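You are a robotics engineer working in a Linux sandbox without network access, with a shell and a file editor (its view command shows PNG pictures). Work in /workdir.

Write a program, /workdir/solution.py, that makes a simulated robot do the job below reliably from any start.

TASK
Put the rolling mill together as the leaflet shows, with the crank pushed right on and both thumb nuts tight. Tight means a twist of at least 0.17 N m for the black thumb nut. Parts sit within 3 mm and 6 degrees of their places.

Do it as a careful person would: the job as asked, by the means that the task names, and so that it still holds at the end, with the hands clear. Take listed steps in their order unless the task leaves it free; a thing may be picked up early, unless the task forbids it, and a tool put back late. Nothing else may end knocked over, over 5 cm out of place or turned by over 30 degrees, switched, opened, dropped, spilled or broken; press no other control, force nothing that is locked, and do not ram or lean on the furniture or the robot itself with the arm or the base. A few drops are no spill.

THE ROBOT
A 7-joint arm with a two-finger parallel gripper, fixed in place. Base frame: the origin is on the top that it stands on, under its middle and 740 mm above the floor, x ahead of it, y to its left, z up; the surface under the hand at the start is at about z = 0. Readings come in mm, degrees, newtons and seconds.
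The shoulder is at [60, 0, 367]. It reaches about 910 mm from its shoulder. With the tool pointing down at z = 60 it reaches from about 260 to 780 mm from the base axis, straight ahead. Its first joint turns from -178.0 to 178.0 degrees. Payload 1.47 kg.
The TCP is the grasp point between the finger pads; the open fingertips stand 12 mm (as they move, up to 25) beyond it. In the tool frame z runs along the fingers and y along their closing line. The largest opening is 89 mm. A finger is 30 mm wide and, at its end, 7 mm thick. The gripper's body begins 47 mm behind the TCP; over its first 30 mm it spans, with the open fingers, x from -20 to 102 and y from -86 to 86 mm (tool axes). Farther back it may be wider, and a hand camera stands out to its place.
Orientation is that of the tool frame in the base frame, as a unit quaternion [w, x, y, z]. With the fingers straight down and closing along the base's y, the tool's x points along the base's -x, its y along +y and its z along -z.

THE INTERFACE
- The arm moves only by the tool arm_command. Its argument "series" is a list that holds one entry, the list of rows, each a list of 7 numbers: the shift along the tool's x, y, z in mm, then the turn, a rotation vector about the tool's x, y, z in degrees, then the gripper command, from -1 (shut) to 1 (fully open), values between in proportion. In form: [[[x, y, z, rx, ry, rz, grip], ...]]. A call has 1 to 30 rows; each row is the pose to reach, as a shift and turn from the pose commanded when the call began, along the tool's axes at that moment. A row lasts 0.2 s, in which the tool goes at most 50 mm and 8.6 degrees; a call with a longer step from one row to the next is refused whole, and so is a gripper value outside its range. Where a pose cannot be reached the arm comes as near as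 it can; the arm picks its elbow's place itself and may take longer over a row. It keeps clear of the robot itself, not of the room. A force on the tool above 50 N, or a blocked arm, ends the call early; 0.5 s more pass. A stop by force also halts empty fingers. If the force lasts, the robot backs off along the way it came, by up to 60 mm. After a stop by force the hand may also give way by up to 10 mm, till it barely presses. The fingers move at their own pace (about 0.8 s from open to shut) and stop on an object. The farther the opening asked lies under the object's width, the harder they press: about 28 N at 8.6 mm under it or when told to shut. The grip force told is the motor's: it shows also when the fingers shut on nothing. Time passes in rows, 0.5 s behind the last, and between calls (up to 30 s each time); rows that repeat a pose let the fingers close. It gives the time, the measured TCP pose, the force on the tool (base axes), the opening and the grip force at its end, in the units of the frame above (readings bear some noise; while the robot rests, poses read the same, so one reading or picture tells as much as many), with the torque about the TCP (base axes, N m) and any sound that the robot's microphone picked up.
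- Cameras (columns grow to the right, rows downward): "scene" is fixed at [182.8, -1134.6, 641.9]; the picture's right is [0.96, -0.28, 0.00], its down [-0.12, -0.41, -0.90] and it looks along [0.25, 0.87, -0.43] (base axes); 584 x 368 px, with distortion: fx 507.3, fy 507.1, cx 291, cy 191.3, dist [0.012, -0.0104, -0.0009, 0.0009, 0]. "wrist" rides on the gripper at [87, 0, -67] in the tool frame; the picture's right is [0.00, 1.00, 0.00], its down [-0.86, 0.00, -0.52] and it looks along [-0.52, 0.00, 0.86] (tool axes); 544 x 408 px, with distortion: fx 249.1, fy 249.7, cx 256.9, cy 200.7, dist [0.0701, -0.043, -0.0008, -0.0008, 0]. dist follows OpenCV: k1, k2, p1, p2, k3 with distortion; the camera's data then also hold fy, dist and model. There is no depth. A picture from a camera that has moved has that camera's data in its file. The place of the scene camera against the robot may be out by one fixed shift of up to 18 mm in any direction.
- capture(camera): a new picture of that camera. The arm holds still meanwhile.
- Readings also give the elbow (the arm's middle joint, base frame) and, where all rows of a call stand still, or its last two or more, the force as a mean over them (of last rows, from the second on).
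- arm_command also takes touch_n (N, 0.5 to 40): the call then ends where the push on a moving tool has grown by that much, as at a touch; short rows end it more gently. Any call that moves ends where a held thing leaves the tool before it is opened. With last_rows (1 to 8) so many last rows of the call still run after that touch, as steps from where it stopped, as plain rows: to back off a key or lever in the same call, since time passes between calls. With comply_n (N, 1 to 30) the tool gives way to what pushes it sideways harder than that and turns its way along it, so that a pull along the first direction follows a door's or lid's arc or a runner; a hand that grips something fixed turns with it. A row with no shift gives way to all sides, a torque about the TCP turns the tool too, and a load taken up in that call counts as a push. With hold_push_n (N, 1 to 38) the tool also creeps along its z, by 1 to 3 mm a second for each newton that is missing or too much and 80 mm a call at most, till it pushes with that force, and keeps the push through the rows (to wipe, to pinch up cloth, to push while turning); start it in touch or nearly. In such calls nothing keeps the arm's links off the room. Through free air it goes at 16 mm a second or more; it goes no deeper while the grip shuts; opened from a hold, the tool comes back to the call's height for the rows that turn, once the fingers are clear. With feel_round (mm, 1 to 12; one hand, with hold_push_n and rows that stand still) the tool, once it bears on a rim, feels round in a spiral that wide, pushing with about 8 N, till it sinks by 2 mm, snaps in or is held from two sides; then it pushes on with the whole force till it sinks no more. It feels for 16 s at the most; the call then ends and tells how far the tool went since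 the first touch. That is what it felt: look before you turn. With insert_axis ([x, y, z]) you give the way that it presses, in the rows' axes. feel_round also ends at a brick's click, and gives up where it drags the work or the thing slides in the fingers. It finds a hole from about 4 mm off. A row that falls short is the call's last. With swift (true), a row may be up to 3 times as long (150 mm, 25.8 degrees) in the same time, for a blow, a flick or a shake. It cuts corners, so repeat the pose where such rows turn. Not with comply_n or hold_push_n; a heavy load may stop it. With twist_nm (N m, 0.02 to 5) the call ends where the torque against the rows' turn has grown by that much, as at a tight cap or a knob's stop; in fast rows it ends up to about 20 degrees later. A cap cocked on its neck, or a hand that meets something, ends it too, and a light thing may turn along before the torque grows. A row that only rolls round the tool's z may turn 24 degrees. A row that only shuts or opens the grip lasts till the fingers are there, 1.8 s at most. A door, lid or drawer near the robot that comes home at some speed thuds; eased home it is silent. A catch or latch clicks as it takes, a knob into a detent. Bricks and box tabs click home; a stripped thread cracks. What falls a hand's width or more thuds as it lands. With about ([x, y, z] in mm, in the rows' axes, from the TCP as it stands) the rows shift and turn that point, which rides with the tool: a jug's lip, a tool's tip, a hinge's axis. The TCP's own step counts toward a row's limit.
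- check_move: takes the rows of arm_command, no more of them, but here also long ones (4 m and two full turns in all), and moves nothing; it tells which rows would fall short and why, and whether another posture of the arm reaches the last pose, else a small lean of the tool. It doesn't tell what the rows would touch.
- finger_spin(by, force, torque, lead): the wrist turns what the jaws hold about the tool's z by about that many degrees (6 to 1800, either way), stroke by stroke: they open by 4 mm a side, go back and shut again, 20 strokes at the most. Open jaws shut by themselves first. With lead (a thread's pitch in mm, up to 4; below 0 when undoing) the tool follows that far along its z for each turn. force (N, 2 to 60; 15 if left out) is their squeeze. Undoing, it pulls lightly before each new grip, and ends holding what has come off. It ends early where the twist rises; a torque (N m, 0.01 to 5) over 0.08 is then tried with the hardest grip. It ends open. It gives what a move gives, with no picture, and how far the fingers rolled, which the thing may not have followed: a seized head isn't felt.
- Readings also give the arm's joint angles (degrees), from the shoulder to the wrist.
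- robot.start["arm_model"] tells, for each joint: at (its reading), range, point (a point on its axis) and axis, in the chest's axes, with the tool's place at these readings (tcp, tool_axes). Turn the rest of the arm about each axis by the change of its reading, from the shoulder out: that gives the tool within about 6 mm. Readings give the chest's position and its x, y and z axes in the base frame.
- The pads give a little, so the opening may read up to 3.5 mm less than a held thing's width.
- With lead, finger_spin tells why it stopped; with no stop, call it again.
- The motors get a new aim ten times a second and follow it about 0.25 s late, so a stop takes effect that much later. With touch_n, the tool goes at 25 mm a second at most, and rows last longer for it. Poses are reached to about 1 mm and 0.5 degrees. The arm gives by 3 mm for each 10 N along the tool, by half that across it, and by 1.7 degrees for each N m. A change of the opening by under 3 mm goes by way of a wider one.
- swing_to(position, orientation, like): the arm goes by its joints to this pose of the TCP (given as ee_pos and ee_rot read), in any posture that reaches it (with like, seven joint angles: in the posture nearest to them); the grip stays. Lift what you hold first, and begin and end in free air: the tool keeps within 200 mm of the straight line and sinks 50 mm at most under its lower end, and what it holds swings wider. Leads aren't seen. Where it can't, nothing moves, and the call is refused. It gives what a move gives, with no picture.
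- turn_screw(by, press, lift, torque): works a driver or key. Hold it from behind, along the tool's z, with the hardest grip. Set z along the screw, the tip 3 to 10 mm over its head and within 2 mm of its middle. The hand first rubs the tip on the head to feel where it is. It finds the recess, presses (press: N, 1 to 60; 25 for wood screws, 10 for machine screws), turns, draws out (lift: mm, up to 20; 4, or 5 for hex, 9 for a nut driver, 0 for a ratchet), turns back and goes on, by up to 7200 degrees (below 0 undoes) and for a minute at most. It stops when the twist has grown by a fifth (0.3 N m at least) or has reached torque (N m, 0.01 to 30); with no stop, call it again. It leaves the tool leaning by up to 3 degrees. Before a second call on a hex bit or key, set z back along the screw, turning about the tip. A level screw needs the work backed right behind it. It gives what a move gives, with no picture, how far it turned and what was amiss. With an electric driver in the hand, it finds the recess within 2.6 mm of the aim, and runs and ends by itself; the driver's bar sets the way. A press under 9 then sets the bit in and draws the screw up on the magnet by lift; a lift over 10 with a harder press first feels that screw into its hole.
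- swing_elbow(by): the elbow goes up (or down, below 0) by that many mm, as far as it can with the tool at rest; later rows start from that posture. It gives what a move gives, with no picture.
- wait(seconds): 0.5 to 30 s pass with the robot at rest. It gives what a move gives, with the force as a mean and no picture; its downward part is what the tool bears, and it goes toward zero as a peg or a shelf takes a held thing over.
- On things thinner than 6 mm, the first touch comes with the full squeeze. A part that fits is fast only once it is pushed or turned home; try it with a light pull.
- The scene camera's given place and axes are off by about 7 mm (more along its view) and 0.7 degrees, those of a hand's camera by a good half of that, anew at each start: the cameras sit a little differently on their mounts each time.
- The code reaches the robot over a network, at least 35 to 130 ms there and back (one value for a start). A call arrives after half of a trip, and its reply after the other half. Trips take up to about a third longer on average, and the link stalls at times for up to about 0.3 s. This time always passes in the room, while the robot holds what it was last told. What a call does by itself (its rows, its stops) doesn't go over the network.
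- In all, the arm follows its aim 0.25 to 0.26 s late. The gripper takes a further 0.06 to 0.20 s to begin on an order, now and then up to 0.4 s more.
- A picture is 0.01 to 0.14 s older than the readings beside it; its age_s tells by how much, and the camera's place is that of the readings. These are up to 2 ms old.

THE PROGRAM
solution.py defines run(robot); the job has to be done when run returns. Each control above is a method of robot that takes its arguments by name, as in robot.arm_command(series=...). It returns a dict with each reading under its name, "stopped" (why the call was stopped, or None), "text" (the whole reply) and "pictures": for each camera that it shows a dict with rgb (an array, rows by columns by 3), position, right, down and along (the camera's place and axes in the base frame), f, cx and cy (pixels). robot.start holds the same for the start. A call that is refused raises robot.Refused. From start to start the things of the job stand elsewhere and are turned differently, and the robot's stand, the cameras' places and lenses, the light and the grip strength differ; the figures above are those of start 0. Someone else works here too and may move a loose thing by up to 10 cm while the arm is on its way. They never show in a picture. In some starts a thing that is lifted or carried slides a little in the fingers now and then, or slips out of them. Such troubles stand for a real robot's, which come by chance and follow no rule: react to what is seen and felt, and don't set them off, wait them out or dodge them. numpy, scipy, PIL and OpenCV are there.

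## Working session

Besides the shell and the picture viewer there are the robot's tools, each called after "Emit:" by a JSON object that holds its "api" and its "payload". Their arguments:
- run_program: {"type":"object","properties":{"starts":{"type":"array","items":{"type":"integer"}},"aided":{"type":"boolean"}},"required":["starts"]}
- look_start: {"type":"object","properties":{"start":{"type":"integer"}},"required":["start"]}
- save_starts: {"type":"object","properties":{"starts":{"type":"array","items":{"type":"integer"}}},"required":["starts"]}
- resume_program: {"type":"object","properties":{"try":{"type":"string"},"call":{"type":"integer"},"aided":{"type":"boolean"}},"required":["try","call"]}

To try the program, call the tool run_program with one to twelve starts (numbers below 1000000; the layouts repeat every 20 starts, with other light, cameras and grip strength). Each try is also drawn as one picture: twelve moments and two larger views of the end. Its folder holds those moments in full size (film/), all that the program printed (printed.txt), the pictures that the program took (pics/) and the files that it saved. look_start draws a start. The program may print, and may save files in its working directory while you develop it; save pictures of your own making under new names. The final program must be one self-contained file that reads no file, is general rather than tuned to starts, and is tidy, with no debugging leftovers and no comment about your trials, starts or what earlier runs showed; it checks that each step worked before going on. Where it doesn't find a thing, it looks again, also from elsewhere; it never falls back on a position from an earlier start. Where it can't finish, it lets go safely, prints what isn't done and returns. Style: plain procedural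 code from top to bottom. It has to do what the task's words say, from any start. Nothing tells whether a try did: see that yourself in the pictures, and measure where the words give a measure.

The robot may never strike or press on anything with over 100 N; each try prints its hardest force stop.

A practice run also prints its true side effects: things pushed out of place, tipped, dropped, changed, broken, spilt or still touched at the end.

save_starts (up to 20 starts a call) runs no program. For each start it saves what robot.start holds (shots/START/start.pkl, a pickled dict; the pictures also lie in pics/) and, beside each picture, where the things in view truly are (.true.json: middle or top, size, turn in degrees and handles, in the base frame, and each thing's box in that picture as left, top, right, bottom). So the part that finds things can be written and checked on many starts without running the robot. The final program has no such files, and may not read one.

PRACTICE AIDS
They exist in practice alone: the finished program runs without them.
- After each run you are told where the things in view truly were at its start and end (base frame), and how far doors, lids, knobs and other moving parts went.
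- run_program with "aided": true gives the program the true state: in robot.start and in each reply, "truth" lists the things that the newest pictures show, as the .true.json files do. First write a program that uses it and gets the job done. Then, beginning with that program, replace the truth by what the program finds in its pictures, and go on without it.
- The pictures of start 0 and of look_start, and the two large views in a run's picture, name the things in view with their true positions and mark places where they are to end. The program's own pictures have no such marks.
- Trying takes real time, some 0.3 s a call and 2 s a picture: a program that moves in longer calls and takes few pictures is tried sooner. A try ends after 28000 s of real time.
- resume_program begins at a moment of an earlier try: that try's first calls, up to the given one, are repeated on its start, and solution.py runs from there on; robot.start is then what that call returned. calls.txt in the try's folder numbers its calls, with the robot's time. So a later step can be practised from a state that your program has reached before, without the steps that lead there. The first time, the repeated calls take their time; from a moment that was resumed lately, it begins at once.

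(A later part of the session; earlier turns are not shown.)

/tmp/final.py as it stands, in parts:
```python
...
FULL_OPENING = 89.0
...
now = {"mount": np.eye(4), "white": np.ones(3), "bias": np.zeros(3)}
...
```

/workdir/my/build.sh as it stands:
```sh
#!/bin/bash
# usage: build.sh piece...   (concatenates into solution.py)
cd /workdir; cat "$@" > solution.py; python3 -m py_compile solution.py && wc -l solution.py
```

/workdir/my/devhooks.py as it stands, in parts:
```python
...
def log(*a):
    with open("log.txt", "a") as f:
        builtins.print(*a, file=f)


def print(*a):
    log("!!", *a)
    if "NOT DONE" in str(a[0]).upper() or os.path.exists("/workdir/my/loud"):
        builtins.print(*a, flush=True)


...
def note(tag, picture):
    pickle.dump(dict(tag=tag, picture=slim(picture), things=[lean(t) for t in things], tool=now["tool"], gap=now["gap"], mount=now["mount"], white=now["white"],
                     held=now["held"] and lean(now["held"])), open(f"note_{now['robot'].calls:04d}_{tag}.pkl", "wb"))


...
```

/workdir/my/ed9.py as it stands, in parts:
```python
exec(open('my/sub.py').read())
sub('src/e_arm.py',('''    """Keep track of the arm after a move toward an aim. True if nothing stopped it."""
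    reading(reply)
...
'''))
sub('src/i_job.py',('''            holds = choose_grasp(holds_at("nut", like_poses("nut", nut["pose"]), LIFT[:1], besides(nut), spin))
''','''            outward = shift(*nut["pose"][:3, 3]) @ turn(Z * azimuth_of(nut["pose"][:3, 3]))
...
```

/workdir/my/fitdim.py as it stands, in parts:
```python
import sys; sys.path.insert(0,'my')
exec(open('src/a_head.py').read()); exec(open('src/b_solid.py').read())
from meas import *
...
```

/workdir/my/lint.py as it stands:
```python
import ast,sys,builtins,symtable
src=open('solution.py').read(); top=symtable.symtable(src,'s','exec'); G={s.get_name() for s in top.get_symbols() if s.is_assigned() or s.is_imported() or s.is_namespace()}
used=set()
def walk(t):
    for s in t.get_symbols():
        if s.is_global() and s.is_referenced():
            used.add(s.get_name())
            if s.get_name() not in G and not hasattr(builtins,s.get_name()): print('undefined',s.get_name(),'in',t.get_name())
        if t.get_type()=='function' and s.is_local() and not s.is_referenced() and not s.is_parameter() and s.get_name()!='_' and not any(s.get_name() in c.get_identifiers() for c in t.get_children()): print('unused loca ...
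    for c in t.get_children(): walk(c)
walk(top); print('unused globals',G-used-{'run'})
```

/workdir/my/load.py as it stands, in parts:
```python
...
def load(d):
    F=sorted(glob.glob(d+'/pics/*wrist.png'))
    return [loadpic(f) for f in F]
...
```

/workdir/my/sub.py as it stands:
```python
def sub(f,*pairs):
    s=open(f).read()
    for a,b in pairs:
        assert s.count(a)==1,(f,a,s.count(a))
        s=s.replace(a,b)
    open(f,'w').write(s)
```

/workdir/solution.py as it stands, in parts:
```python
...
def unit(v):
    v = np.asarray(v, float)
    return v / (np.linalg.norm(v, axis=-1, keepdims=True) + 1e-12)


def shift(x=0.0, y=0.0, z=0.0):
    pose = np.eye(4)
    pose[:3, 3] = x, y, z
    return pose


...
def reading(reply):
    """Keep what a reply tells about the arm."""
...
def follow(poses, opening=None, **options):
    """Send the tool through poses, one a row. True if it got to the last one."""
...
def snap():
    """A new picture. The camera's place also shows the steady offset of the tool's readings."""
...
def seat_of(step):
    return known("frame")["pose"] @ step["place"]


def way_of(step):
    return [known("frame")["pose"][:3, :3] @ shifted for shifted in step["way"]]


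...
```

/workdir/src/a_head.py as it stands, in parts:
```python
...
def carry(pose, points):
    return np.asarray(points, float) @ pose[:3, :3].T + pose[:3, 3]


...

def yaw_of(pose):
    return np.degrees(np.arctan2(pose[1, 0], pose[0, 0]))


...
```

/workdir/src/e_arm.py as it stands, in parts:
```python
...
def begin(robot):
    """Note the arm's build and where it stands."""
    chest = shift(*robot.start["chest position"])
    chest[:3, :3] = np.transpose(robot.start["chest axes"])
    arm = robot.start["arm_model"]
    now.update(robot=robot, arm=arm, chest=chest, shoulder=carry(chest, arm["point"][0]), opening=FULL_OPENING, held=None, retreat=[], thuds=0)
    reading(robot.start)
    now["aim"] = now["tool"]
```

```bash
cd /workdir && sed -n 572,810p solution.py; tail -32 solution.py
```

```text
# ----------------------------------------------------------------- finding

WANTED = {"plate": 1, "guard": 1, "gear": 2, "handle": 1, "long roller": 1, "grooved roller": 1, "crank": 1,
          "bearing": 4, "pressure block": 2, "nut": 2}
BERTHS = {"roller tray": [(kind, shift(0, y, 28) @ turn(Z * yaw)) for kind in ("long roller", "grooved roller") for y in (34, 99) for yaw in (0, 180)],
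          "gear tray": [("gear", shift(x, -40, 16)) for x in (-85, 0)]}
doubts = []


def known(kind):
    return next(thing for thing in things if thing["kind"] == kind)


def lacking(kind):
    return sum(thing["kind"] == kind for thing in things) < WANTED[kind]


def merit_of(thing):
    return thing["merit"]


def inside(thing, points):
    return depth_in(MODELS[thing["kind"]]["solids"], carry(inverse(thing["pose"]), points))


def fixed_things():
    return [thing for thing in things if thing["kind"] not in WANTED or thing.get("seated")]


def loose_things():
    return [thing for thing in things if thing["kind"] in WANTED and not thing.get("seated")]


def floors_for(kind, place):
    """The heights at which a part may rest near a place: on the table, a tray or the mill."""
    heights, margin = {0, 8, 12} if "roller" in kind else {0, 8}, 40 if kind == "plate" else 15
    for thing in fixed_things():
        here = carry(inverse(thing["pose"]), place)[:2]
        heights |= {round(thing["pose"][2, 3] + solid["high"][2]) for solid in MODELS[thing["kind"]]["solids"]
                    if np.all((here > solid["low"][:2] - margin) & (here < solid["high"][:2] + margin))}
    return np.array(sorted(heights))


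def find_frame(pictures):
    grid, votes = vote(pictures, (400, 100), 640, 70, 8)
    blue = ndimage.uniform_filter(votes[..., PAINTS.index("blue")] ** 2, 11)
    place = grid[np.unravel_index(blue.argmax(), blue.shape)]
    views = best_views(pictures, place, 5)
    if blue.max() > 0.3 and views:
        pose = search("frame", place, views, [np.eye(4)], np.zeros(1), 28, 4)[0][1]
        return refine("frame", pose, views, ON_TABLE, (5, 3, 2, 1.5))


def plain_oblongs(pictures, length, width, count):
    """Poses of the best plain-coloured oblongs of that size on the table, clear of what is known."""
    grid, votes = vote(pictures, centre_of(known("frame")), 600, 12, 8)
    plain = votes[..., 0] * (np.maximum(np.abs(grid[..., 0]) - 170, np.abs(grid[..., 1] - 45) - 205) > 0)
    for thing in things:
        plain *= inside(thing, grid) < -10
    offsets = np.stack(np.meshgrid(*[np.arange(-280, 281, 8)] * 2, indexing="ij"), -1)
    yaws, merits = np.arange(0, 180, 3), []
    for yaw in yaws:
        out = (np.abs(offsets @ turn(Z * yaw)[:2, :2]) - (length / 2, width / 2)).max(-1)
        core, border = out < 0, (out >= 0) & (out < 30)
        merits.append(cv2.filter2D(plain, -1, core / core.sum() - 0.5 * border / border.sum(), borderType=cv2.BORDER_CONSTANT))
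    merits = np.array(merits)
    for _ in range(count):
        k, i, j = np.unravel_index(merits.argmax(), merits.shape)
        yield shift(*grid[i, j, :2]) @ turn(Z * yaws[k])
        merits[:, np.linalg.norm(grid - grid[i, j], axis=2) < 0.8 * width] = -1


def find_easel(pictures):
    def best(starts):
        poses = [refine("leaflet", start, pictures, ON_TABLE, (10, 7, 4, 2, 1.5)) for start in starts]
        return max((dict(kind="easel", pose=pose, merit=agreement("leaflet", pose, pictures)) for pose in poses), key=merit_of)

    easel = best(place @ turn(Z * yaw) @ shift(y=-95) for place in plain_oblongs(pictures, 420, 190, 2) for yaw in (0, 180))
    return best(easel["pose"] @ shift(x, y) for x in range(-120, 121, 20) for y in (-12, 0, 12))


def fit_tray(kind, place, pictures, offsets):
    views = best_views(pictures, place[:3, 3], 5, things)
    starts = [place @ shift(x, y) @ turn(Z * yaw) for x in offsets for y in offsets for yaw in (0, 90, 180, 270)]
    poses = [refine(kind, start, views, ON_TABLE, (8, 5, 3, 1.5)) for start in starts]
    return max((dict(kind=kind, pose=pose, merit=agreement(kind, pose, views, things)) for pose in poses), key=merit_of)


def find_trays(pictures, places):
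    """Which tray lies at which of two places, and how it is turned."""
    for offsets in ([0], range(-50, 51, 25)):
        pairs = [[fit_tray(kind, place, pictures, offsets) for kind, place in zip(BERTHS, order)] for order in (places, places[::-1])]
        trays = max(pairs, key=lambda pair: sum(map(merit_of, pair)))
        if min(map(merit_of, trays)) > 0.45:
            break
    return trays


def paint_spots(pictures, middle, reach, screens):
    """For each paint, the places where the pictures agree on a patch of it, the clearest first."""
    layers = [vote(pictures, middle, reach, height, 4, screens) for height in (12, 28, 50, 100, 142)]
    spots, grid = {}, layers[0][0]
    away = carry(turn(Z * -now["ahead"]), grid - now["shoulder"])[..., :2]
    in_reach = (away[..., 0] > -60) & (np.linalg.norm(away, axis=2) < 910)
    for k, paint in enumerate(PAINTS[1:], 1):
        width = {"blue": 7, "yellow": 2.5}.get(paint, 1.3)
        strength = np.array([ndimage.gaussian_filter(votes[..., k] ** 2, width) for _, votes in layers])
        strength -= 1.5 * ndimage.grey_opening(strength.max(0), int(4 * width + 10))
        best = strength.max(0)
        peaks = np.argwhere((best == ndimage.maximum_filter(best, int(4 * width + 3))) & (best > 0.05))
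        spots[paint] = [(best[i, j], layers[strength[:, i, j].argmax()][0][i, j])
                        for i, j in sorted(peaks.tolist(), key=lambda peak: -best[tuple(peak)]) if in_reach[i, j]]
    return spots


def paint_share(kind, pose, pictures, screens):
    model = MODELS[kind]
    points, values = carry(pose, model["core"]), [[0]]
    for picture in pictures:
        pixels = project(picture, points)
        seen = in_view(picture, pixels) & ~screened(points, eye_of(picture), screens)
        values.append(sample(paints(picture), pixels, cv2.INTER_NEAREST)[seen, PAINTS.index(model["paint"])] / 255)
    return np.concatenate(values).mean()


def sunk(thing):
    """How deep a thing would stick in the table or a tray."""
    corners = carry(thing["pose"], MODELS[thing["kind"]]["corners"])
    floors = [8 * (inside(tray, corners * (1, 1, 0) + 4 * Z) > 2) for tray in things if "tray" in tray["kind"]]
    return max((floor - corners[:, 2]).max() for floor in [0, *floors])


def alike(a, b):
    """Whether two guesses are much the same."""
    return a["kind"] == b["kind"] and np.linalg.norm(centre_of(a) - centre_of(b)) < 15 and abs(a["pose"][2, 2] - b["pose"][2, 2]) < 0.5


def mistrust(thing):
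    return min(0.24, 0.08 * sum(alike(thing, doubted) for doubted in doubts)) + 0.03 * max(0, sunk(thing) - 3)


def judge(kind, pose, pictures, screens):
    """A thing refined from a first guess, with how well the pictures bear it out."""
    pose = refine(kind, pose, pictures, screens=screens)
    edges, paint = agreement(kind, pose, pictures, screens), paint_share(kind, pose, pictures, screens)
    if kind == "long roller":
        edges *= min(1, 0.5 + 2 * agreement("long shaft", pose, pictures, screens))
    thing = dict(kind=kind, pose=pose, merit=edges * min(1, 0.4 + 1.5 * paint), views=pictures, sure=False)
    thing["merit"] -= mistrust(thing)
    return thing


FLIPS = [turn(180 * axis) for axis in (X, Y, Z)]
NUDGES = [turn(6 * a * axis) @ shift(*3 * a * np.roll(axis, 1)) for axis in (X, Y, Z) for a in BOTH]


def settle(guess, rivals, screens):
    """Of a guess, its rivals, its look-alikes and the poses near them, the one that explains most of the pictures."""
    kind, views, pose = guess["kind"], guess["views"], guess["pose"]
    middle = shift(*MODELS[kind]["middle"])

    def changed(change):
        return refine(kind, pose @ middle @ change @ inverse(middle), views, spreads=(4, 2.5, 1.5, 1), screens=screens)

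    def worth(pose):
        return proof(kind, pose, views, screens, 0.35 + mistrust(dict(kind=kind, pose=pose)))

    pose = max([pose, *rivals, *map(changed, NUDGES)], key=worth)
    if kind not in ("pressure block", "gear"):
        pose = max([pose, *map(changed, FLIPS)], key=worth)
    pose = max([pose, *map(changed, NUDGES)], key=worth)
    if kind == "guard" and pose[2, 0] < -0.9:
        pose = max([pose, changed(FLIPS[0])], key=lambda pose: worth(pose) + 0.3 * yellow_within(kind, pose, views))
    return judge(kind, pose, views, screens)


def overlap(thing, others):
    """Whether a thing would stick in one of the others. The easel is hollow, so what is plainly seen may reach into it."""
    points = carry(thing["pose"], MODELS[thing["kind"]]["skin"])
    near = [o for o in others if np.linalg.norm(centre_of(o) - centre_of(thing)) < MODELS[o["kind"]]["radius"] + MODELS[thing["kind"]]["radius"]
            and (o["kind"] != "easel" or thing.get("merit", 0) < 0.5)]
    deep = 6.5 if thing["kind"] == "crank" else 4.5
    return any(max(inside(o, points).max(), inside(thing, carry(o["pose"], MODELS[o["kind"]]["skin"])).max()) > deep
               or np.linalg.norm(centre_of(o) - centre_of(thing)) < 15 for o in near)


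def leanings(kind):
    """The ways a part may lie, also with one side up on a tray's edge or against something."""
    model, rests = MODELS[kind], []
    for rest in model["rests"]:
        upright = abs(rest[2, 2]) > 0.999
        sides = range(0, max(1, model["period"]) if upright else 360, 60 if upright else 90)
        rests += [rest] + [turn(carry(turn(Z * side), X * 18)) @ rest for side in sides]
    return rests


def find_parts(pictures, wanted, middle, reach, closely=0, hints=()):
    """Look round a place for parts of the wanted kinds, besides the known things; the likeliest come first.
    Closely is the number of patches to try in all ways of leaning, in place of a quick look at many."""
    screens = [t for t in fixed_things() if "tray" not in t["kind"]]
    spots, guesses = paint_spots(pictures, middle, reach, screens), []
    for kind in wanted:
        model = MODELS[kind]
        taken = screens + [t for t in things if t["kind"] in WANTED]
        free = [place for _, place in spots[model["paint"]] if all(inside(t, place) < (0 if closely else -4) for t in taken)]
        free = sorted(free[:2 * closely], key=lambda place: np.linalg.norm(place - middle))[:closely] or free[:{"dark": 16, "bronze": 9}.get(model["paint"], 4)]
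        starts = [*hints] + [tray["pose"] @ berth for tray in things for k, berth in BERTHS.get(tray["kind"], ()) if k == kind]
        rests, span, pitch = (leanings(kind), model["radius"] / 2, 2.25) if closely else (model["rests"], 18, 3)
        span, pitch = (9, pitch) if model["radius"] < 30 else (span, max(pitch, span / 10))
        for place in free:
            views = best_views(pictures, place, 4, screens)
            found = views and search(kind, place, views, rests, floors_for(kind, place), span, pitch)
            guesses += [judge(kind, pose, pictures if closely else views, screens) for score, pose in found[:6 if closely else 2] if score > 0.1]
        for pose in starts:
            views = pictures if closely else best_views(pictures, centre_of(dict(kind=kind, pose=pose)), 4, screens)
            guesses.append(judge(kind, pose, views, screens))
    chosen = []
    for guess in sorted(guesses, key=merit_of, reverse=True):
        if guess["merit"] > 0.25 and not overlap(guess, things + chosen):
            rivals = [other["pose"] for other in guesses
                      if other["kind"] == guess["kind"] and other["merit"] > guess["merit"] - 0.2 and overlap(other, [guess])]
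            often = sum(other["kind"] == guess["kind"] for other in chosen) > WANTED[guess["kind"]]
            settled = guess if often else settle(guess, rivals, screens)
            chosen.append(guess if overlap(settled, things + chosen) else settled)
    return sorted(chosen, key=merit_of, reverse=True)


def leads_for(kind, pictures):
    """Where a missing part may lie: its likeliest fits, and the clearest patches of its paint that nothing explains."""
    solid, middle = [t for t in things if "tray" not in t["kind"]], centre_of(known("frame"))
    leads = find_parts(pictures, [kind], middle, 620)[:2]
    for strength, place in paint_spots(pictures, middle, 620, solid)[MODELS[kind]["paint"]]:
        tried = [t for t in doubts if t["kind"] == kind and t["merit"] < 0.45]
        fresh = all(np.linalg.norm(centre_of(t) - place) > 50 for t in leads + tried) and all(inside(t, place) < -12 for t in solid)
        if strength > 0.3 and place[2] < 60 and fresh:
            leads.append(dict(kind=kind, pose=shift(*place - MODELS[kind]["middle"]), merit=min(0.44, 0.6 * strength), sure=False))
    return sorted(leads, key=merit_of, reverse=True)[:4]

# --------------------------------------------------------------------- arm
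    draw_back()
    if now["held"]:
        put_down()
    stand_by()


def insist(action):
    """Carry an action out, in up to three goes. True if it got done."""
    for _ in range(3):
        try:
            action()
            return True
        except (Trouble, now["robot"].Refused) as trouble:
            print(trouble)
    return False


def run(robot):
    begin(robot)
    left = list(STEPS)
    try:
        if not insist(survey):
            raise Trouble("the table couldn't be made out")
        insist(make_room)
        while left:
            part = fit(left[0])
            if part["kind"] == "nut":
                tighten(part, left[0])
            left.pop(0)
    except Trouble as trouble:
        print(f"Not done: {', '.join(step['kind'] for step in left)} ({trouble})")
    insist(withdraw)
```

```bash
cd /workdir && python3 - <<'E'
exec(open('my/sub.py').read())
sub('src/a_head.py',('''def yaw_of(pose):
    return np.degrees(np.arctan2(pose[1, 0], pose[0, 0]))
''','''def yaw_of(pose):  #dev
    return np.degrees(np.arctan2(pose[1, 0], pose[0, 0]))  #dev
'''))
sub('src/e_arm.py',('''    now.update(robot=robot, arm=arm, chest=chest, shoulder=carry(chest, arm["point"][0]), opening=FULL_OPENING, held=None, retreat=[], thuds=0)
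''','''    now.update(robot=robot, arm=arm, chest=chest, shoulder=carry(chest, arm["point"][0]), opening=FULL_OPENING, held=None, retreat=[], thuds=0,
               mishaps=(Trouble, robot.Refused, ValueError))
'''))
s=open('src/i_job.py').read()
s=s.replace('except (Trouble, now["robot"].Refused) as trouble','except now["mishaps"] as trouble')
open('src/i_job.py','w').write(s)
E
grep -n "except" src/*.py; python3 my/final.py solution.py; python3 my/lint.py | grep -v "unused local"; sed -n 36,50p solution.py
```

```text
src/e_arm.py:219:        except now["robot"].Refused:
src/i_job.py:330:        except now["mishaps"] as trouble:
src/i_job.py:380:        except now["mishaps"] as trouble:
src/i_job.py:457:        except now["mishaps"] as trouble:
src/i_job.py:483:    except Trouble as trouble:
1964 lines
unused globals set()
    pose[:3, :3] = Rotation.from_rotvec(vector, degrees=True).as_matrix()
    return pose


def carry(pose, points):
    return np.asarray(points, float) @ pose[:3, :3].T + pose[:3, 3]


def turn_of(pose):
    return Rotation.from_matrix(pose[:3, :3]).as_rotvec(degrees=True)


def angle_between(a, b):
    return np.degrees(np.arccos(np.clip(unit(a) @ unit(b), -1, 1)))
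```

Emit:
{"api": "run_program", "payload": {"starts": [120,125,134,136,139,130,123,127]}}

```text
start 120: the program ran to its end; ended at 1203 s after 509 calls; force stops 0; side effects: none; picture: runs/038_start120/film.png
truly, at the start (base frame, mm): rolling mill frame middle [527.0, 38.0, 74.0], turned 48.0 degrees; bronze bearing block middle [308.0, -263.0, 24.0], turned -111.0 degrees; bronze bearing block middle [267.0, -351.0, 16.0], turned -9.0 degrees; bronze bearing block middle [424.0, 161.0, 16.0], turned -18.0 degrees; bronze bearing block middle [425.0, -71.0, 24.0], turned -41.0 degrees; long shaft roller middle [243.0, -50.0, 28.0], turned 46.0 degrees; steel pressure block middle [381.0, -180.0, 14.0], turned -39.0 degrees; grooved roller middle [280.0, -105.0, 28.0], turned 46.0 degrees; steel pressure block middle [336.0, 26.0, 14.0], turned 155.0 degrees; yellow gear guard middle [412.0, 77.0, 9.0], turned -15.0 degrees; mill top plate middle [525.0, 234.0, 26.0], turned 135.0 degrees; brass adjusting gear middle [646.0, 136.0, 21.0], turned 45.0 degrees; brass adjusting gear middle [706.0, 196.0, 21.0], turned 45.0 degrees; red adjusting handle middle [763.0, 405.0, 12.0], turned 142.0 degrees; rolling mill crank middle [768.0, 258.0, 37.0], turned 21.0 degrees; black thumb nut middle [638.0, -5.0, 8.0], turned -97.0 degrees
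truly, at the end (base frame, mm): rolling mill frame middle [526.0, 38.0, 74.0], turned 48.0 degrees; long shaft roller middle [542.0, 55.0, 66.0], turned 48.0 degrees; steel pressure block middle [511.0, 20.0, 118.0], turned -132.0 degrees; yellow gear guard middle [494.0, 3.0, 66.0], turned 48.0 degrees; mill top plate middle [537.0, 49.0, 138.0], turned -132.0 degrees; brass adjusting gear middle [564.0, 79.0, 141.0], turned 34.0 degrees; brass adjusting gear middle [510.0, 20.0, 141.0], turned 18.0 degrees; red adjusting handle middle [537.0, 49.0, 162.0], turned -131.0 degrees; rolling mill crank middle [587.0, 106.0, 47.0], turned 48.0 degrees; black thumb nut middle [540.0, -7.0, 143.0], turned -87.0 degrees; black thumb nut middle [533.0, 106.0, 143.0], turned 135.0 degrees; rolling mill leaflet middle [307.0, 255.0, 133.0], turned 43.0 degrees; roller board middle [309.0, -124.0, 15.0], turned 46.0 degrees; gear board middle [677.0, 224.0, 40.0], turned 45.0 degrees
handle: the fingers met something

start 125: the program ran to its end; ended at 1008 s after 440 calls; force stops 0; side effects: none; picture: runs/038_start125/film.png
truly, at the start (base frame, mm): rolling mill frame middle [518.0, -30.0, 74.0], turned 64.0 degrees; bronze bearing block middle [447.0, -161.0, 20.0], turned -80.0 degrees; bronze bearing block middle [158.0, -225.0, 24.0], turned -61.0 degrees; bronze bearing block middle [238.0, -236.0, 24.0], turned -69.0 degrees; bronze bearing block middle [274.0, -342.0, 21.0], turned -145.0 degrees; long shaft roller middle [178.0, -76.0, 28.0], turned 45.0 degrees; steel pressure block middle [382.0, -238.0, 11.0], turned -97.0 degrees; grooved roller middle [214.0, -132.0, 28.0], turned 45.0 degrees; steel pressure block middle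 [325.0, -198.0, 14.0], turned -169.0 degrees; yellow gear guard middle [261.0, 52.0, 13.0], turned -160.0 degrees; mill top plate middle [405.0, 112.0, 12.0], turned 136.0 degrees; brass adjusting gear middle [577.0, 154.0, 21.0], turned 35.0 degrees; brass adjusting gear middle [647.0, 203.0, 21.0], turned 35.0 degrees; red adjusting handle middle [650.0, 408.0, 34.0], turned 56.0 degrees; rolling mill crank middle [669.0, 317.0, 37.0], turned -168.0 degrees; black thumb nut middle [666.0, 91.0, 16.0], turned -9.0 degrees
truly, at the end (base frame, mm): rolling mill frame middle [518.0, -30.0, 74.0], turned 64.0 degrees; bronze bearing block middle [543.0, 18.0, 97.0], turned -116.0 degrees; bronze bearing block middle [542.0, 18.0, 66.0], turned 64.0 degrees; bronze bearing block middle [507.0, -53.0, 66.0], turned -116.0 degrees; bronze bearing block middle [507.0, -52.0, 97.0], turned -116.0 degrees; long shaft roller middle [528.0, -10.0, 66.0], turned 64.0 degrees; steel pressure block middle [542.0, 18.0, 118.0], turned -116.0 degrees; grooved roller middle [523.0, -22.0, 97.0], turned 63.0 degrees; steel pressure block middle [507.0, -53.0, 118.0], turned -116.0 degrees; mill top plate middle [524.0, -16.0, 138.0], turned -116.0 degrees; brass adjusting gear middle [506.0, -53.0, 141.0], turned 19.0 degrees; brass adjusting gear middle [542.0, 19.0, 141.0], turned 34.0 degrees; red adjusting handle middle [524.0, -16.0, 162.0], turned 64.0 degrees; rolling mill crank middle [558.0, 52.0, 47.0], turned 64.0 degrees; black thumb nut middle [507.0, 37.0, 143.0], turned -81.0 degrees; black thumb nut middle [543.0, -70.0, 143.0], turned -29.0 degrees
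long roller: it has turned in the fingers

start 134: the program ran to its end; ended at 1079 s after 458 calls; force stops 0; side effects: none; picture: runs/038_start134/film.png
truly, at the start (base frame, mm): rolling mill frame middle [254.0, 395.0, 74.0], turned -154.0 degrees; bronze bearing block middle [433.0, -59.0, 12.0], turned 114.0 degrees; bronze bearing block middle [321.0, 249.0, 21.0], turned -155.0 degrees; bronze bearing block middle [432.0, 395.0, 16.0], turned 106.0 degrees; bronze bearing block middle [501.0, 107.0, 16.0], turned 104.0 degrees; long shaft roller middle [218.0, 121.0, 28.0], turned 88.0 degrees; steel pressure block middle [384.0, 300.0, 6.0], turned 104.0 degrees; grooved roller middle [283.0, 104.0, 28.0], turned 88.0 degrees; steel pressure block middle [453.0, 470.0, 6.0], turned 14.0 degrees; yellow gear guard middle [375.0, 127.0, 62.0], turned -174.0 degrees; mill top plate middle [247.0, 587.0, 28.0], turned 117.0 degrees; brass adjusting gear middle [365.0, 570.0, 21.0], turned 90.0 degrees; brass adjusting gear middle [365.0, 655.0, 21.0], turned 90.0 degrees; red adjusting handle middle [140.0, 646.0, 26.0], turned 86.0 degrees; rolling mill crank middle [216.0, 735.0, 37.0], turned 120.0 degrees; black thumb nut middle [488.0, 541.0, 8.0], turned 101.0 degrees
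truly, at the end (base frame, mm): rolling mill frame middle [306.0, 398.0, 74.0], turned -129.0 degrees; bronze bearing block middle [272.0, 355.0, 97.0], turned -129.0 degrees; bronze bearing block middle [272.0, 356.0, 66.0], turned 51.0 degrees; bronze bearing block middle [322.0, 417.0, 66.0], turned -129.0 degrees; bronze bearing block middle [323.0, 417.0, 97.0], turned -129.0 degrees; long shaft roller middle [292.0, 380.0, 66.0], turned -129.0 degrees; grooved roller middle [300.0, 391.0, 97.0], turned -129.0 degrees; yellow gear guard middle [336.0, 434.0, 66.0], turned -129.0 degrees; mill top plate middle [296.0, 386.0, 138.0], turned 51.0 degrees; brass adjusting gear middle [322.0, 417.0, 141.0], turned 36.0 degrees; brass adjusting gear middle [272.0, 355.0, 141.0], turned 126.0 degrees; red adjusting handle middle [297.0, 386.0, 162.0], turned 51.0 degrees; rolling mill crank middle [248.0, 328.0, 47.0], turned -129.0 degrees; black thumb nut middle [291.0, 443.0, 143.0], turned 141.0 degrees; black thumb nut middle [303.0, 330.0, 143.0], turned 1.0 degrees; rolling mill leaflet middle [72.0, 371.0, 137.0], turned 102.0 degrees

start 136: the program ran to its end; ended at 1123 s after 502 calls; force stops 0; side effects: none; picture: runs/038_start136/film.png
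truly, at the start (base frame, mm): rolling mill frame middle [488.0, -32.0, 74.0], turned 147.0 degrees; bronze bearing block middle [605.0, -85.0, 16.0], turned 57.0 degrees; bronze bearing block middle [274.0, -435.0, 16.0], turned -138.0 degrees; bronze bearing block middle [282.0, -397.0, 12.0], turned 30.0 degrees; bronze bearing block middle [668.0, -64.0, 16.0], turned 32.0 degrees; long shaft roller middle [249.0, -119.0, 28.0], turned 45.0 degrees; steel pressure block middle [304.0, -20.0, 14.0], turned 77.0 degrees; grooved roller middle [285.0, -175.0, 28.0], turned 45.0 degrees; steel pressure block middle [453.0, -274.0, 11.0], turned -8.0 degrees; yellow gear guard middle [155.0, -224.0, 14.0], turned 59.0 degrees; mill top plate middle [562.0, 153.0, 28.0], turned -76.0 degrees; brass adjusting gear middle [661.0, 74.0, 21.0], turned 45.0 degrees; brass adjusting gear middle [721.0, 134.0, 21.0], turned 45.0 degrees; red adjusting handle middle [790.0, 16.0, 26.0], turned 176.0 degrees; rolling mill crank middle [715.0, 291.0, 37.0], turned 115.0 degrees; black thumb nut middle [720.0, -48.0, 8.0], turned 106.0 degrees
truly, at the end (base frame, mm): rolling mill frame middle [488.0, -32.0, 74.0], turned 147.0 degrees; bronze bearing block middle [442.0, -3.0, 66.0], turned 147.0 degrees; bronze bearing block middle [509.0, -46.0, 97.0], turned -33.0 degrees; bronze bearing block middle [442.0, -3.0, 97.0], turned -33.0 degrees; bronze bearing block middle [509.0, -46.0, 66.0], turned 147.0 degrees; long shaft roller middle [469.0, -20.0, 66.0], turned 148.0 degrees; steel pressure block middle [509.0, -46.0, 118.0], turned 147.0 degrees; grooved roller middle [480.0, -28.0, 97.0], turned 147.0 degrees; yellow gear guard middle [528.0, -59.0, 66.0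], turned 147.0 degrees; mill top plate middle [475.0, -25.0, 138.0], turned 147.0 degrees; brass adjusting gear middle [442.0, -3.0, 141.0], turned -33.0 degrees; brass adjusting gear middle [510.0, -46.0, 141.0], turned 13.0 degrees; red adjusting handle middle [475.0, -24.0, 162.0], turned 147.0 degrees; rolling mill crank middle [410.0, 17.0, 47.0], turned 148.0 degrees; black thumb nut middle [420.0, -36.0, 143.0], turned 121.0 degrees; black thumb nut middle [530.0, -12.0, 143.0], turned 38.0 degrees
bearing: it slipped in the fingers or out of them
bearing: the fingers met something
bearing: the fingers met something
bearing: the fingers met something

start 139: the program ran to its end; ended at 1053 s after 435 calls; force stops 0; side effects: none; picture: runs/038_start139/film.png
truly, at the start (base frame, mm): rolling mill frame middle [509.0, 25.0, 74.0], turned 59.0 degrees; bronze bearing block middle [215.0, -229.0, 24.0], turned -23.0 degrees; bronze bearing block middle [361.0, 17.0, 12.0], turned 53.0 degrees; bronze bearing block middle [623.0, -57.0, 16.0], turned -160.0 degrees; bronze bearing block middle [564.0, -120.0, 16.0], turned -45.0 degrees; long shaft roller middle [232.0, -70.0, 28.0], turned 42.0 degrees; steel pressure block middle [406.0, -187.0, 14.0], turned -169.0 degrees; grooved roller middle [265.0, -128.0, 28.0], turned 42.0 degrees; steel pressure block middle [436.0, 138.0, 6.0], turned -151.0 degrees; yellow gear guard middle [525.0, -186.0, 54.0], turned 167.0 degrees; mill top plate middle [572.0, 251.0, 28.0], turned 46.0 degrees; brass adjusting gear middle [673.0, 156.0, 21.0], turned 45.0 degrees; brass adjusting gear middle [733.0, 217.0, 21.0], turned 45.0 degrees; red adjusting handle middle [855.0, 279.0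, 34.0], turned -46.0 degrees; rolling mill crank middle [608.0, 410.0, 23.0], turned -93.0 degrees; black thumb nut middle [651.0, 51.0, 8.0], turned -173.0 degrees
truly, at the end (base frame, mm): rolling mill frame middle [509.0, 25.0, 74.0], turned 59.0 degrees; long shaft roller middle [521.0, 44.0, 66.0], turned 59.0 degrees; steel pressure block middle [497.0, 3.0, 118.0], turned 59.0 degrees; yellow gear guard middle [484.0, -17.0, 66.0], turned 59.0 degrees; mill top plate middle [517.0, 37.0, 138.0], turned 58.0 degrees; brass adjusting gear middle [538.0, 72.0, 141.0], turned 29.0 degrees; brass adjusting gear middle [496.0, 4.0, 141.0], turned 29.0 degrees; red adjusting handle middle [517.0, 38.0, 162.0], turned 59.0 degrees; rolling mill crank middle [557.0, 102.0, 47.0], turned 58.0 degrees; black thumb nut middle [504.0, 92.0, 143.0], turned 132.0 degrees; black thumb nut middle [530.0, -18.0, 143.0], turned -41.0 degrees; rolling mill leaflet middle [303.0, 244.0, 133.0], turned 44.0 degrees
crank: it has turned in the fingers

start 130: the program ran to its end; ended at 993 s after 442 calls; force stops 0; side effects: none; picture: runs/038_start130/film.png
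truly, at the start (base frame, mm): rolling mill frame middle [442.0, 138.0, 74.0], turned -142.0 degrees; bronze bearing block middle [445.0, -178.0, 19.0], turned 175.0 degrees; bronze bearing block middle [268.0, 80.0, 24.0], turned -22.0 degrees; bronze bearing block middle [610.0, 70.0, 16.0], turned -131.0 degrees; bronze bearing block middle [508.0, 54.0, 16.0], turned 151.0 degrees; long shaft roller middle [219.0, -30.0, 28.0], turned 45.0 degrees; steel pressure block middle [325.0, 4.0, 14.0], turned -3.0 degrees; grooved roller middle [255.0, -86.0, 28.0], turned 45.0 degrees; steel pressure block middle [444.0, -15.0, 6.0], turned -179.0 degrees; yellow gear guard middle [254.0, -254.0, 62.0], turned -56.0 degrees; mill top plate middle [562.0, 287.0, 28.0], turned 43.0 degrees; brass adjusting gear middle [620.0, 191.0, 21.0], turned 43.0 degrees; brass adjusting gear middle [682.0, 249.0, 21.0], turned 43.0 degrees; red adjusting handle middle [763.0, 320.0, 34.0], turned 75.0 degrees; rolling mill crank middle [665.0, 363.0, 37.0], turned 171.0 degrees; black thumb nut middle [674.0, 67.0, 12.0], turned -142.0 degrees
truly, at the end (base frame, mm): rolling mill frame middle [442.0, 137.0, 74.0], turned -141.0 degrees; bronze bearing block middle [400.0, 103.0, 97.0], turned -141.0 degrees; bronze bearing block middle [400.0, 103.0, 66.0], turned 38.0 degrees; bronze bearing block middle [462.0, 153.0, 66.0], turned -142.0 degrees; bronze bearing block middle [462.0, 153.0, 97.0], turned 38.0 degrees; long shaft roller middle [425.0, 123.0, 66.0], turned -141.0 degrees; steel pressure block middle [400.0, 103.0, 118.0], turned -141.0 degrees; grooved roller middle [435.0, 131.0, 97.0], turned -141.0 degrees; steel pressure block middle [461.0, 153.0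, 118.0], turned -141.0 degrees; yellow gear guard middle [479.0, 167.0, 66.0], turned -141.0 degrees; mill top plate middle [431.0, 128.0, 138.0], turned 38.0 degrees; brass adjusting gear middle [463.0, 154.0, 141.0], turned 24.0 degrees; brass adjusting gear middle [401.0, 103.0, 141.0], turned -6.0 degrees; red adjusting handle middle [431.0, 129.0, 162.0], turned -141.0 degrees; rolling mill crank middle [372.0, 80.0, 47.0], turned -141.0 degrees; black thumb nut middle [437.0, 184.0, 143.0], turned -47.0 degrees

start 123: the program ran to its end; ended at 955 s after 403 calls; force stops 0; side effects: none; picture: runs/038_start123/film.png
truly, at the start (base frame, mm): rolling mill frame middle [513.0, 50.0, 74.0], turned 52.0 degrees; bronze bearing block middle [400.0, -374.0, 16.0], turned 31.0 degrees; bronze bearing block middle [339.0, -322.0, 24.0], turned -152.0 degrees; bronze bearing block middle [302.0, -255.0, 24.0], turned -158.0 degrees; bronze bearing block middle [512.0, -195.0, 24.0], turned -2.0 degrees; long shaft roller middle [289.0, -101.0, 28.0], turned 45.0 degrees; steel pressure block middle [478.0, -265.0, 12.0], turned -78.0 degrees; grooved roller middle [325.0, -157.0, 28.0], turned 45.0 degrees; steel pressure block middle [301.0, -396.0, 6.0], turned 117.0 degrees; yellow gear guard middle [542.0, -93.0, 54.0], turned -121.0 degrees; mill top plate middle [824.0, 271.0, 20.0], turned -153.0 degrees; brass adjusting gear middle [697.0, 110.0, 21.0], turned 45.0 degrees; brass adjusting gear middle [757.0, 170.0, 21.0], turned 45.0 degrees; red adjusting handle middle [652.0, -16.0, 26.0], turned 50.0 degrees; rolling mill crank middle [697.0, 424.0, 23.0], turned -73.0 degrees; black thumb nut middle [670.0, 46.0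, 8.0], turned 125.0 degrees
truly, at the end (base frame, mm): rolling mill frame middle [513.0, 50.0, 74.0], turned 52.0 degrees; long shaft roller middle [526.0, 67.0, 66.0], turned 52.0 degrees; steel pressure block middle [498.0, 30.0, 118.0], turned 52.0 degrees; yellow gear guard middle [484.0, 13.0, 66.0], turned 52.0 degrees; mill top plate middle [523.0, 62.0, 138.0], turned -127.0 degrees; brass adjusting gear middle [499.0, 31.0, 141.0], turned 23.0 degrees; brass adjusting gear middle [547.0, 94.0, 141.0], turned 23.0 degrees; red adjusting handle middle [524.0, 63.0, 162.0], turned 53.0 degrees; rolling mill crank middle [569.0, 123.0, 47.0], turned 52.0 degrees; black thumb nut middle [530.0, 6.0, 143.0], turned 2.0 degrees; black thumb nut middle [515.0, 118.0, 143.0], turned 35.0 degrees; rolling mill leaflet middle [343.0, 218.0, 133.0], turned 50.0 degrees

start 127: the program ran to its end; ended at 932 s after 401 calls; force stops 0; side effects: none; picture: runs/038_start127/film.png
truly, at the start (base frame, mm): rolling mill frame middle [566.0, -20.0, 74.0], turned 121.0 degrees; bronze bearing block middle [493.0, -280.0, 24.0], turned -44.0 degrees; bronze bearing block middle [421.0, -430.0, 16.0], turned 81.0 degrees; bronze bearing block middle [356.0, -454.0, 16.0], turned -36.0 degrees; bronze bearing block middle [423.0, -79.0, 24.0], turned 45.0 degrees; long shaft roller middle [320.0, -113.0, 28.0], turned 45.0 degrees; steel pressure block middle [713.0, -86.0, 6.0], turned 84.0 degrees; grooved roller middle [356.0, -168.0, 28.0], turned 45.0 degrees; steel pressure block middle [457.0, -244.0, 14.0], turned -54.0 degrees; yellow gear guard middle [252.0, -313.0, 54.0], turned 179.0 degrees; mill top plate middle [667.0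, 141.0, 28.0], turned -103.0 degrees; brass adjusting gear middle [751.0, 71.0, 21.0], turned 44.0 degrees; brass adjusting gear middle [812.0, 130.0, 21.0], turned 44.0 degrees; red adjusting handle middle [784.0, 312.0, 34.0], turned -86.0 degrees; rolling mill crank middle [854.0, 223.0, 37.0], turned -90.0 degrees; black thumb nut middle [670.0, -131.0, 8.0], turned 4.0 degrees
truly, at the end (base frame, mm): rolling mill frame middle [566.0, -20.0, 74.0], turned 121.0 degrees; bronze bearing block middle [538.0, 27.0, 66.0], turned -59.0 degrees; bronze bearing block middle [539.0, 27.0, 97.0], turned 121.0 degrees; bronze bearing block middle [580.0, -42.0, 97.0], turned 121.0 degrees; bronze bearing block middle [579.0, -42.0, 66.0], turned 121.0 degrees; long shaft roller middle [555.0, -1.0, 66.0], turned 121.0 degrees; steel pressure block middle [579.0, -41.0, 118.0], turned 121.0 degrees; grooved roller middle [562.0, -12.0, 97.0], turned 121.0 degrees; steel pressure block middle [539.0, 27.0, 118.0], turned -59.0 degrees; yellow gear guard middle [591.0, -61.0, 66.0], turned 120.0 degrees; mill top plate middle [560.0, -7.0, 138.0], turned 121.0 degrees; brass adjusting gear middle [580.0, -41.0, 141.0], turned 106.0 degrees; brass adjusting gear middle [539.0, 27.0, 141.0], turned 16.0 degrees; red adjusting handle middle [560.0, -7.0, 162.0], turned -59.0 degrees; rolling mill crank middle [520.0, 58.0, 47.0], turned 121.0 degrees; black thumb nut middle [504.0, 7.0, 143.0], turned -22.0 degrees
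crank: it has turned in the fingers
```

```bash
cd /workdir; ls runs/038_start120 runs/038_start120/film; tail -5 runs/038_start120/calls.txt | cut -c1-300; grep -n finger_spin runs/038_start120/calls.txt | cut -c1-400
```

```text
runs/038_start120:
calls.txt
film
film.png
pics
printed.txt
solution.py

runs/038_start120/film:
00_0s.png
01_31s.png
02_99s.png
03_130s.png
04_164s.png
05_232s.png
06_288s.png
07_405s.png
08_503s.png
09_779s.png
10_1088s.png
11_1203s.png
505 1197.7 s arm_command
506 1199.3 s arm_command
507 1199.5 s capture
508 1201.0 s arm_command
509 1202.8 s swing_to
290:290 587.5 s finger_spin
291:291 648.2 s finger_spin
292:292 672.1 s finger_spin
321:321 778.8 s finger_spin
322:322 838.6 s finger_spin
323:323 863.0 s finger_spin
```

View /workdir/runs/038_start120/film.png

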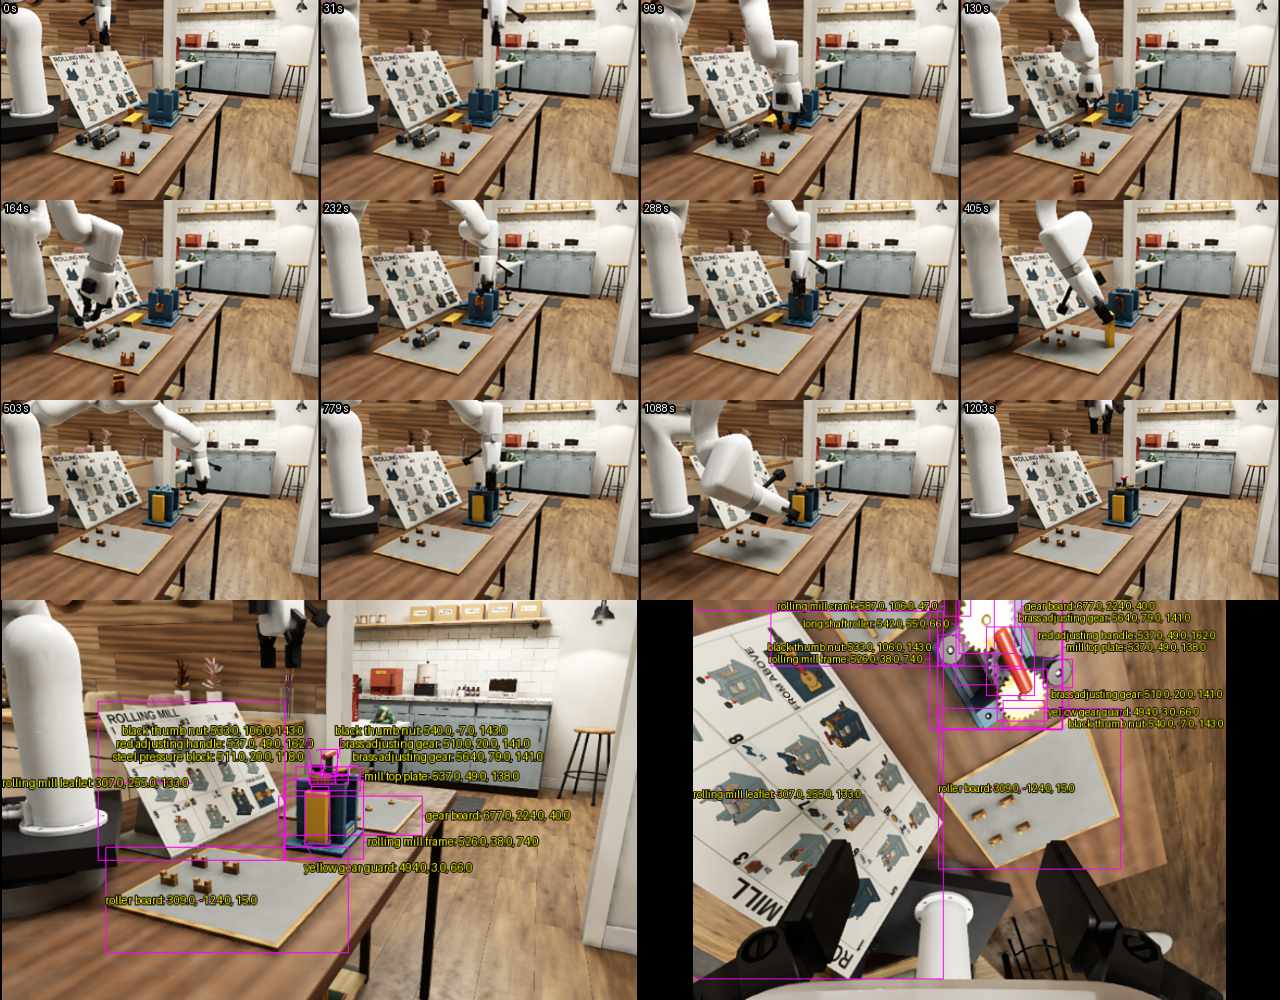

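```bash
cd /workdir && cat > my/last.py <<'E'
import sys,glob,cv2,numpy as np
ims=[]
for d in sorted(glob.glob(f'runs/{sys.argv[1]}_*')):
    f=sorted(glob.glob(d+'/pics/*wrist.png'),key=lambda f:int(f.split('/')[-1].split('_')[0]))[-1]
    im=cv2.imread(f)[0:260,122:422]; im=((im/255.)**.7*255).astype(np.uint8)
    cv2.putText(im,d.split('start')[1],(3,15),0,.55,(0,255,0),2); ims.append(im)
while len(ims)%4: ims.append(ims[0]*0)
cv2.imwrite('my/t.png',np.vstack([np.hstack(ims[i:i+4]) for i in range(0,len(ims),4)]))
E
python3 my/last.py 038
```

```text
(no output)
```

View /workdir/my/t.png

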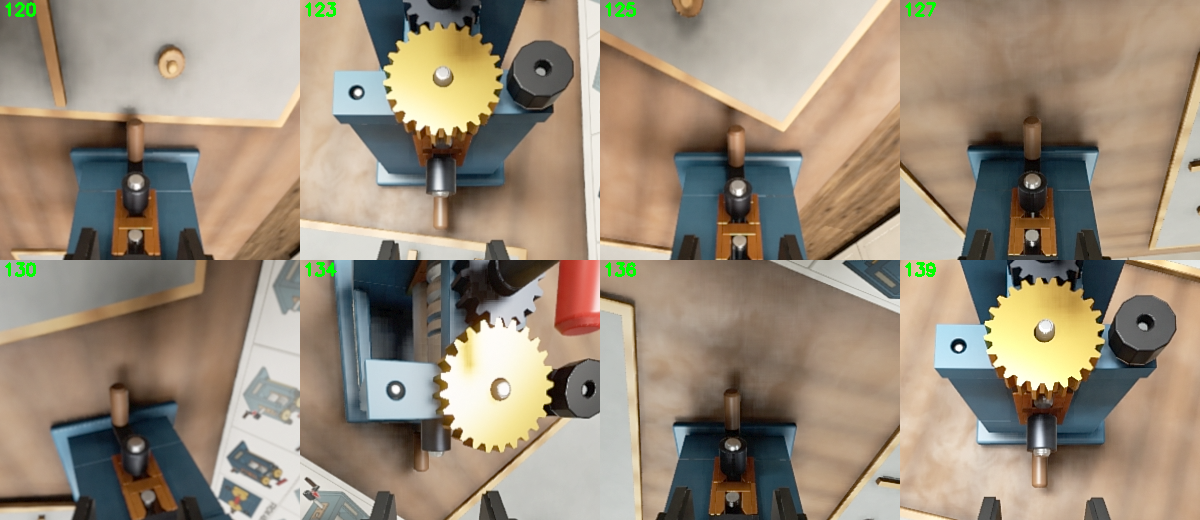

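```bash
cd /workdir && ls start0 start0/pics; python3 - <<'E'
import json
d=json.load(open('shots/0/pics/000_scene.true.json'))
print(d.keys())
for t in d['things']:
    if 'crank' in t['name'] or 'frame' in t['name'] or 'nut' in t['name']: print(t)
E
grep -h -E "spin|insert off" runs/037_start96/log.txt | tail -12
```

```text
start0:
pics

start0/pics:
000_scene.json
000_scene.png
000_wrist.json
000_wrist.png
dict_keys(['time_s', 'things'])
{'name': 'rolling mill frame', 'centre': [527.0, 38.0, 74.0], 'size': [146.0, 124.0, 148.0], 'yaw': 48.0, 'tilt': 0, 'foot_top_z': [0.0, 148.0], 'box': [259, 153, 322, 230]}
{'name': 'rolling mill crank', 'centre': [768.0, 258.0, 37.0], 'size': [49.0, 22.0, 58.0], 'yaw': 21.0, 'tilt': 0, 'foot_top_z': [8.0, 66.0], 'box': [337, 154, 351, 173]}
{'name': 'black thumb nut', 'centre': [638.0, -5.0, 8.0], 'size': [25.0, 25.0, 15.0], 'yaw': -97.0, 'tilt': 0, 'foot_top_z': [0.0, 15.0], 'box': [331, 209, 340, 217]}
  insert off [ 0.6 -0.2 -0.2] True force [0.2 1.6 1. ] gap 25.1
  spin 693.6 [ 0.4 -0.2  3.8] 1120.0 7 None 0
  spin 753.1 [-0.1 -0.3  6.1] 900.0 6 None 0
  spin 785.2 [ 0.3 -0.1  6.6] 184.0 4 the twist at the wrist rose to the torque asked for 0
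  insert off [0.2 0.3 0. ] True force [ 0.3 -1.3 -0.8] gap 23.3
  spin 885.0 [0.1 0.  3.4] 1160.0 7 None 0
  spin 944.9 [-0.1  0.3  6.5] 900.0 6 None 0
  spin 969.5 [-1.1 -0.2  6.6] 124.0 3 the twist at the wrist rose to the torque asked for 0
  insert off [-0.1 -0.3  0.1] True force [-1.3  1.4  1.4] gap 46.3
  insert off [0.4 0.1 0.1] True force [1.  1.  1.6] gap 46.4
  insert off [-0.3 -0.3 -0.1] True force [-0.4 -0.2  1.2] gap 14.8
  insert off [ 0.7  0.1 -0.6] True force [-0.3  0.1 -0.5] gap 21.3
```

View /workdir/start0/pics/000_scene.png

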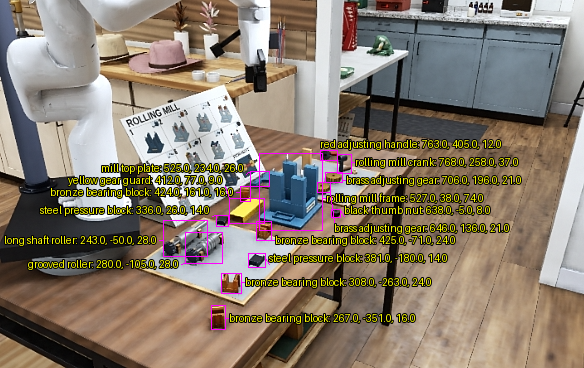

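```bash
cd /workdir && cp solution.py my/final_038.py && cat > my/exp_crank.py <<'E'


_set_in = set_in


def set_in(step, goal):
    short = _set_in(step, goal)
    if step["kind"] != "crank":
        return short
    out = unit(way_of(step)[0])
    R = seat_of(step)[:3, :3]
    def tell(tag):
        reading(now["robot"].wait(seconds=0.5))
        heard = now["text"].split("heard")[1][:60] if "heard" in now["text"] else ""
        log(f"  EXP {tag} off {((now['tool'] - goal)[:3, 3] @ R).round(1)} force {(now['force'] @ R).round(1)} gap {now['gap']} {heard}")
    def go(x, n=3):
        a = (now["aim"] - goal)[:3, 3] @ out
        follow([shift(*out * v) @ goal for v in np.linspace(a, x, n + 1)[1:]])
        heard = now["text"].split("heard")[1][:60] if "heard" in now["text"] else ""
        tell(f"aim {x} {now['stopped']} {heard}")
    tell("start")
    note("exp0", snap())
    for x in (2, 4, 6, 9):
        go(x)
    note("exp1", snap())
    for x in (4, 2, 0, -1.5, -3, -4.5, -6, -7.5, -9, -11):
        go(x)
    note("exp2", snap())
    for x in (-6, -3, 0, 2, 4, 6, 9):
        go(x)
    note("exp3", snap())
    for x in (3, 0, -2):
        go(x)
    return 0
E
my/build.sh $(cat my/pieces) my/devhooks.py my/exp_crank.py; wc -l solution.py; grep -h -E "crank (aside|ROUGH)" runs/03[067]*/log.txt | head -30
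```

```text
2157 solution.py
2157 solution.py
 crank aside=False cost 5.1 lean 9 call 408 t=962
 crank aside=True cost 27.5 lean 4 call 420 t=983
 crank aside=False cost 5.5 lean 41 call 442 t=1027
 crank aside=False cost 4.5 lean 26 call 352 t=862
 crank aside=False cost 3.1 lean 9 call 427 t=967
 crank aside=True cost 1.1 lean 21 call 364 t=871
 crank aside=False cost 8.8 lean 41 call 384 t=901
 crank aside=True cost 1.1 lean 9 call 537 t=1169
 crank aside=False cost 2.1 lean 20 call 559 t=1204
 crank aside=True cost 2.3 lean 18 call 468 t=1034
 crank aside=False cost 3.7 lean 26 call 490 t=1078
 crank aside=False cost 3.7 lean 27 call 517 t=1118
 crank aside=False cost 3.7 lean 26 call 542 t=1157
 crank aside=True cost 4.4 lean 36 call 358 t=857
 crank aside=False cost 2.1 lean 20 call 380 t=890
 crank aside=True cost 5.2 lean 20 call 356 t=850
 crank aside=False cost 2.1 lean 20 call 380 t=894
 crank aside=True cost 2.7 lean 11 call 369 t=847
 crank aside=False cost 5.3 lean 26 call 391 t=880
 crank aside=False cost 4.0 lean 27 call 415 t=930
 crank aside=True cost 37.3 lean 33 call 489 t=1070
 crank aside=True cost 8.8 lean 55 call 511 t=1115
 crank aside=False cost 2.2 lean 20 call 534 t=1157
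 crank aside=True cost 3.2 lean 28 call 493 t=1087
 crank aside=True cost 2.9 lean 32 call 503 t=1103
 crank aside=False cost 2.1 lean 19 call 522 t=1139
 crank aside=True cost 38.6 lean 53 call 547 t=1185
 crank aside=False cost 6.0 lean 49 call 568 t=1227
 crank aside=False cost 3.8 lean 26 call 363 t=858
 crank aside=True cost 1.9 lean 19 call 595 t=1286
```

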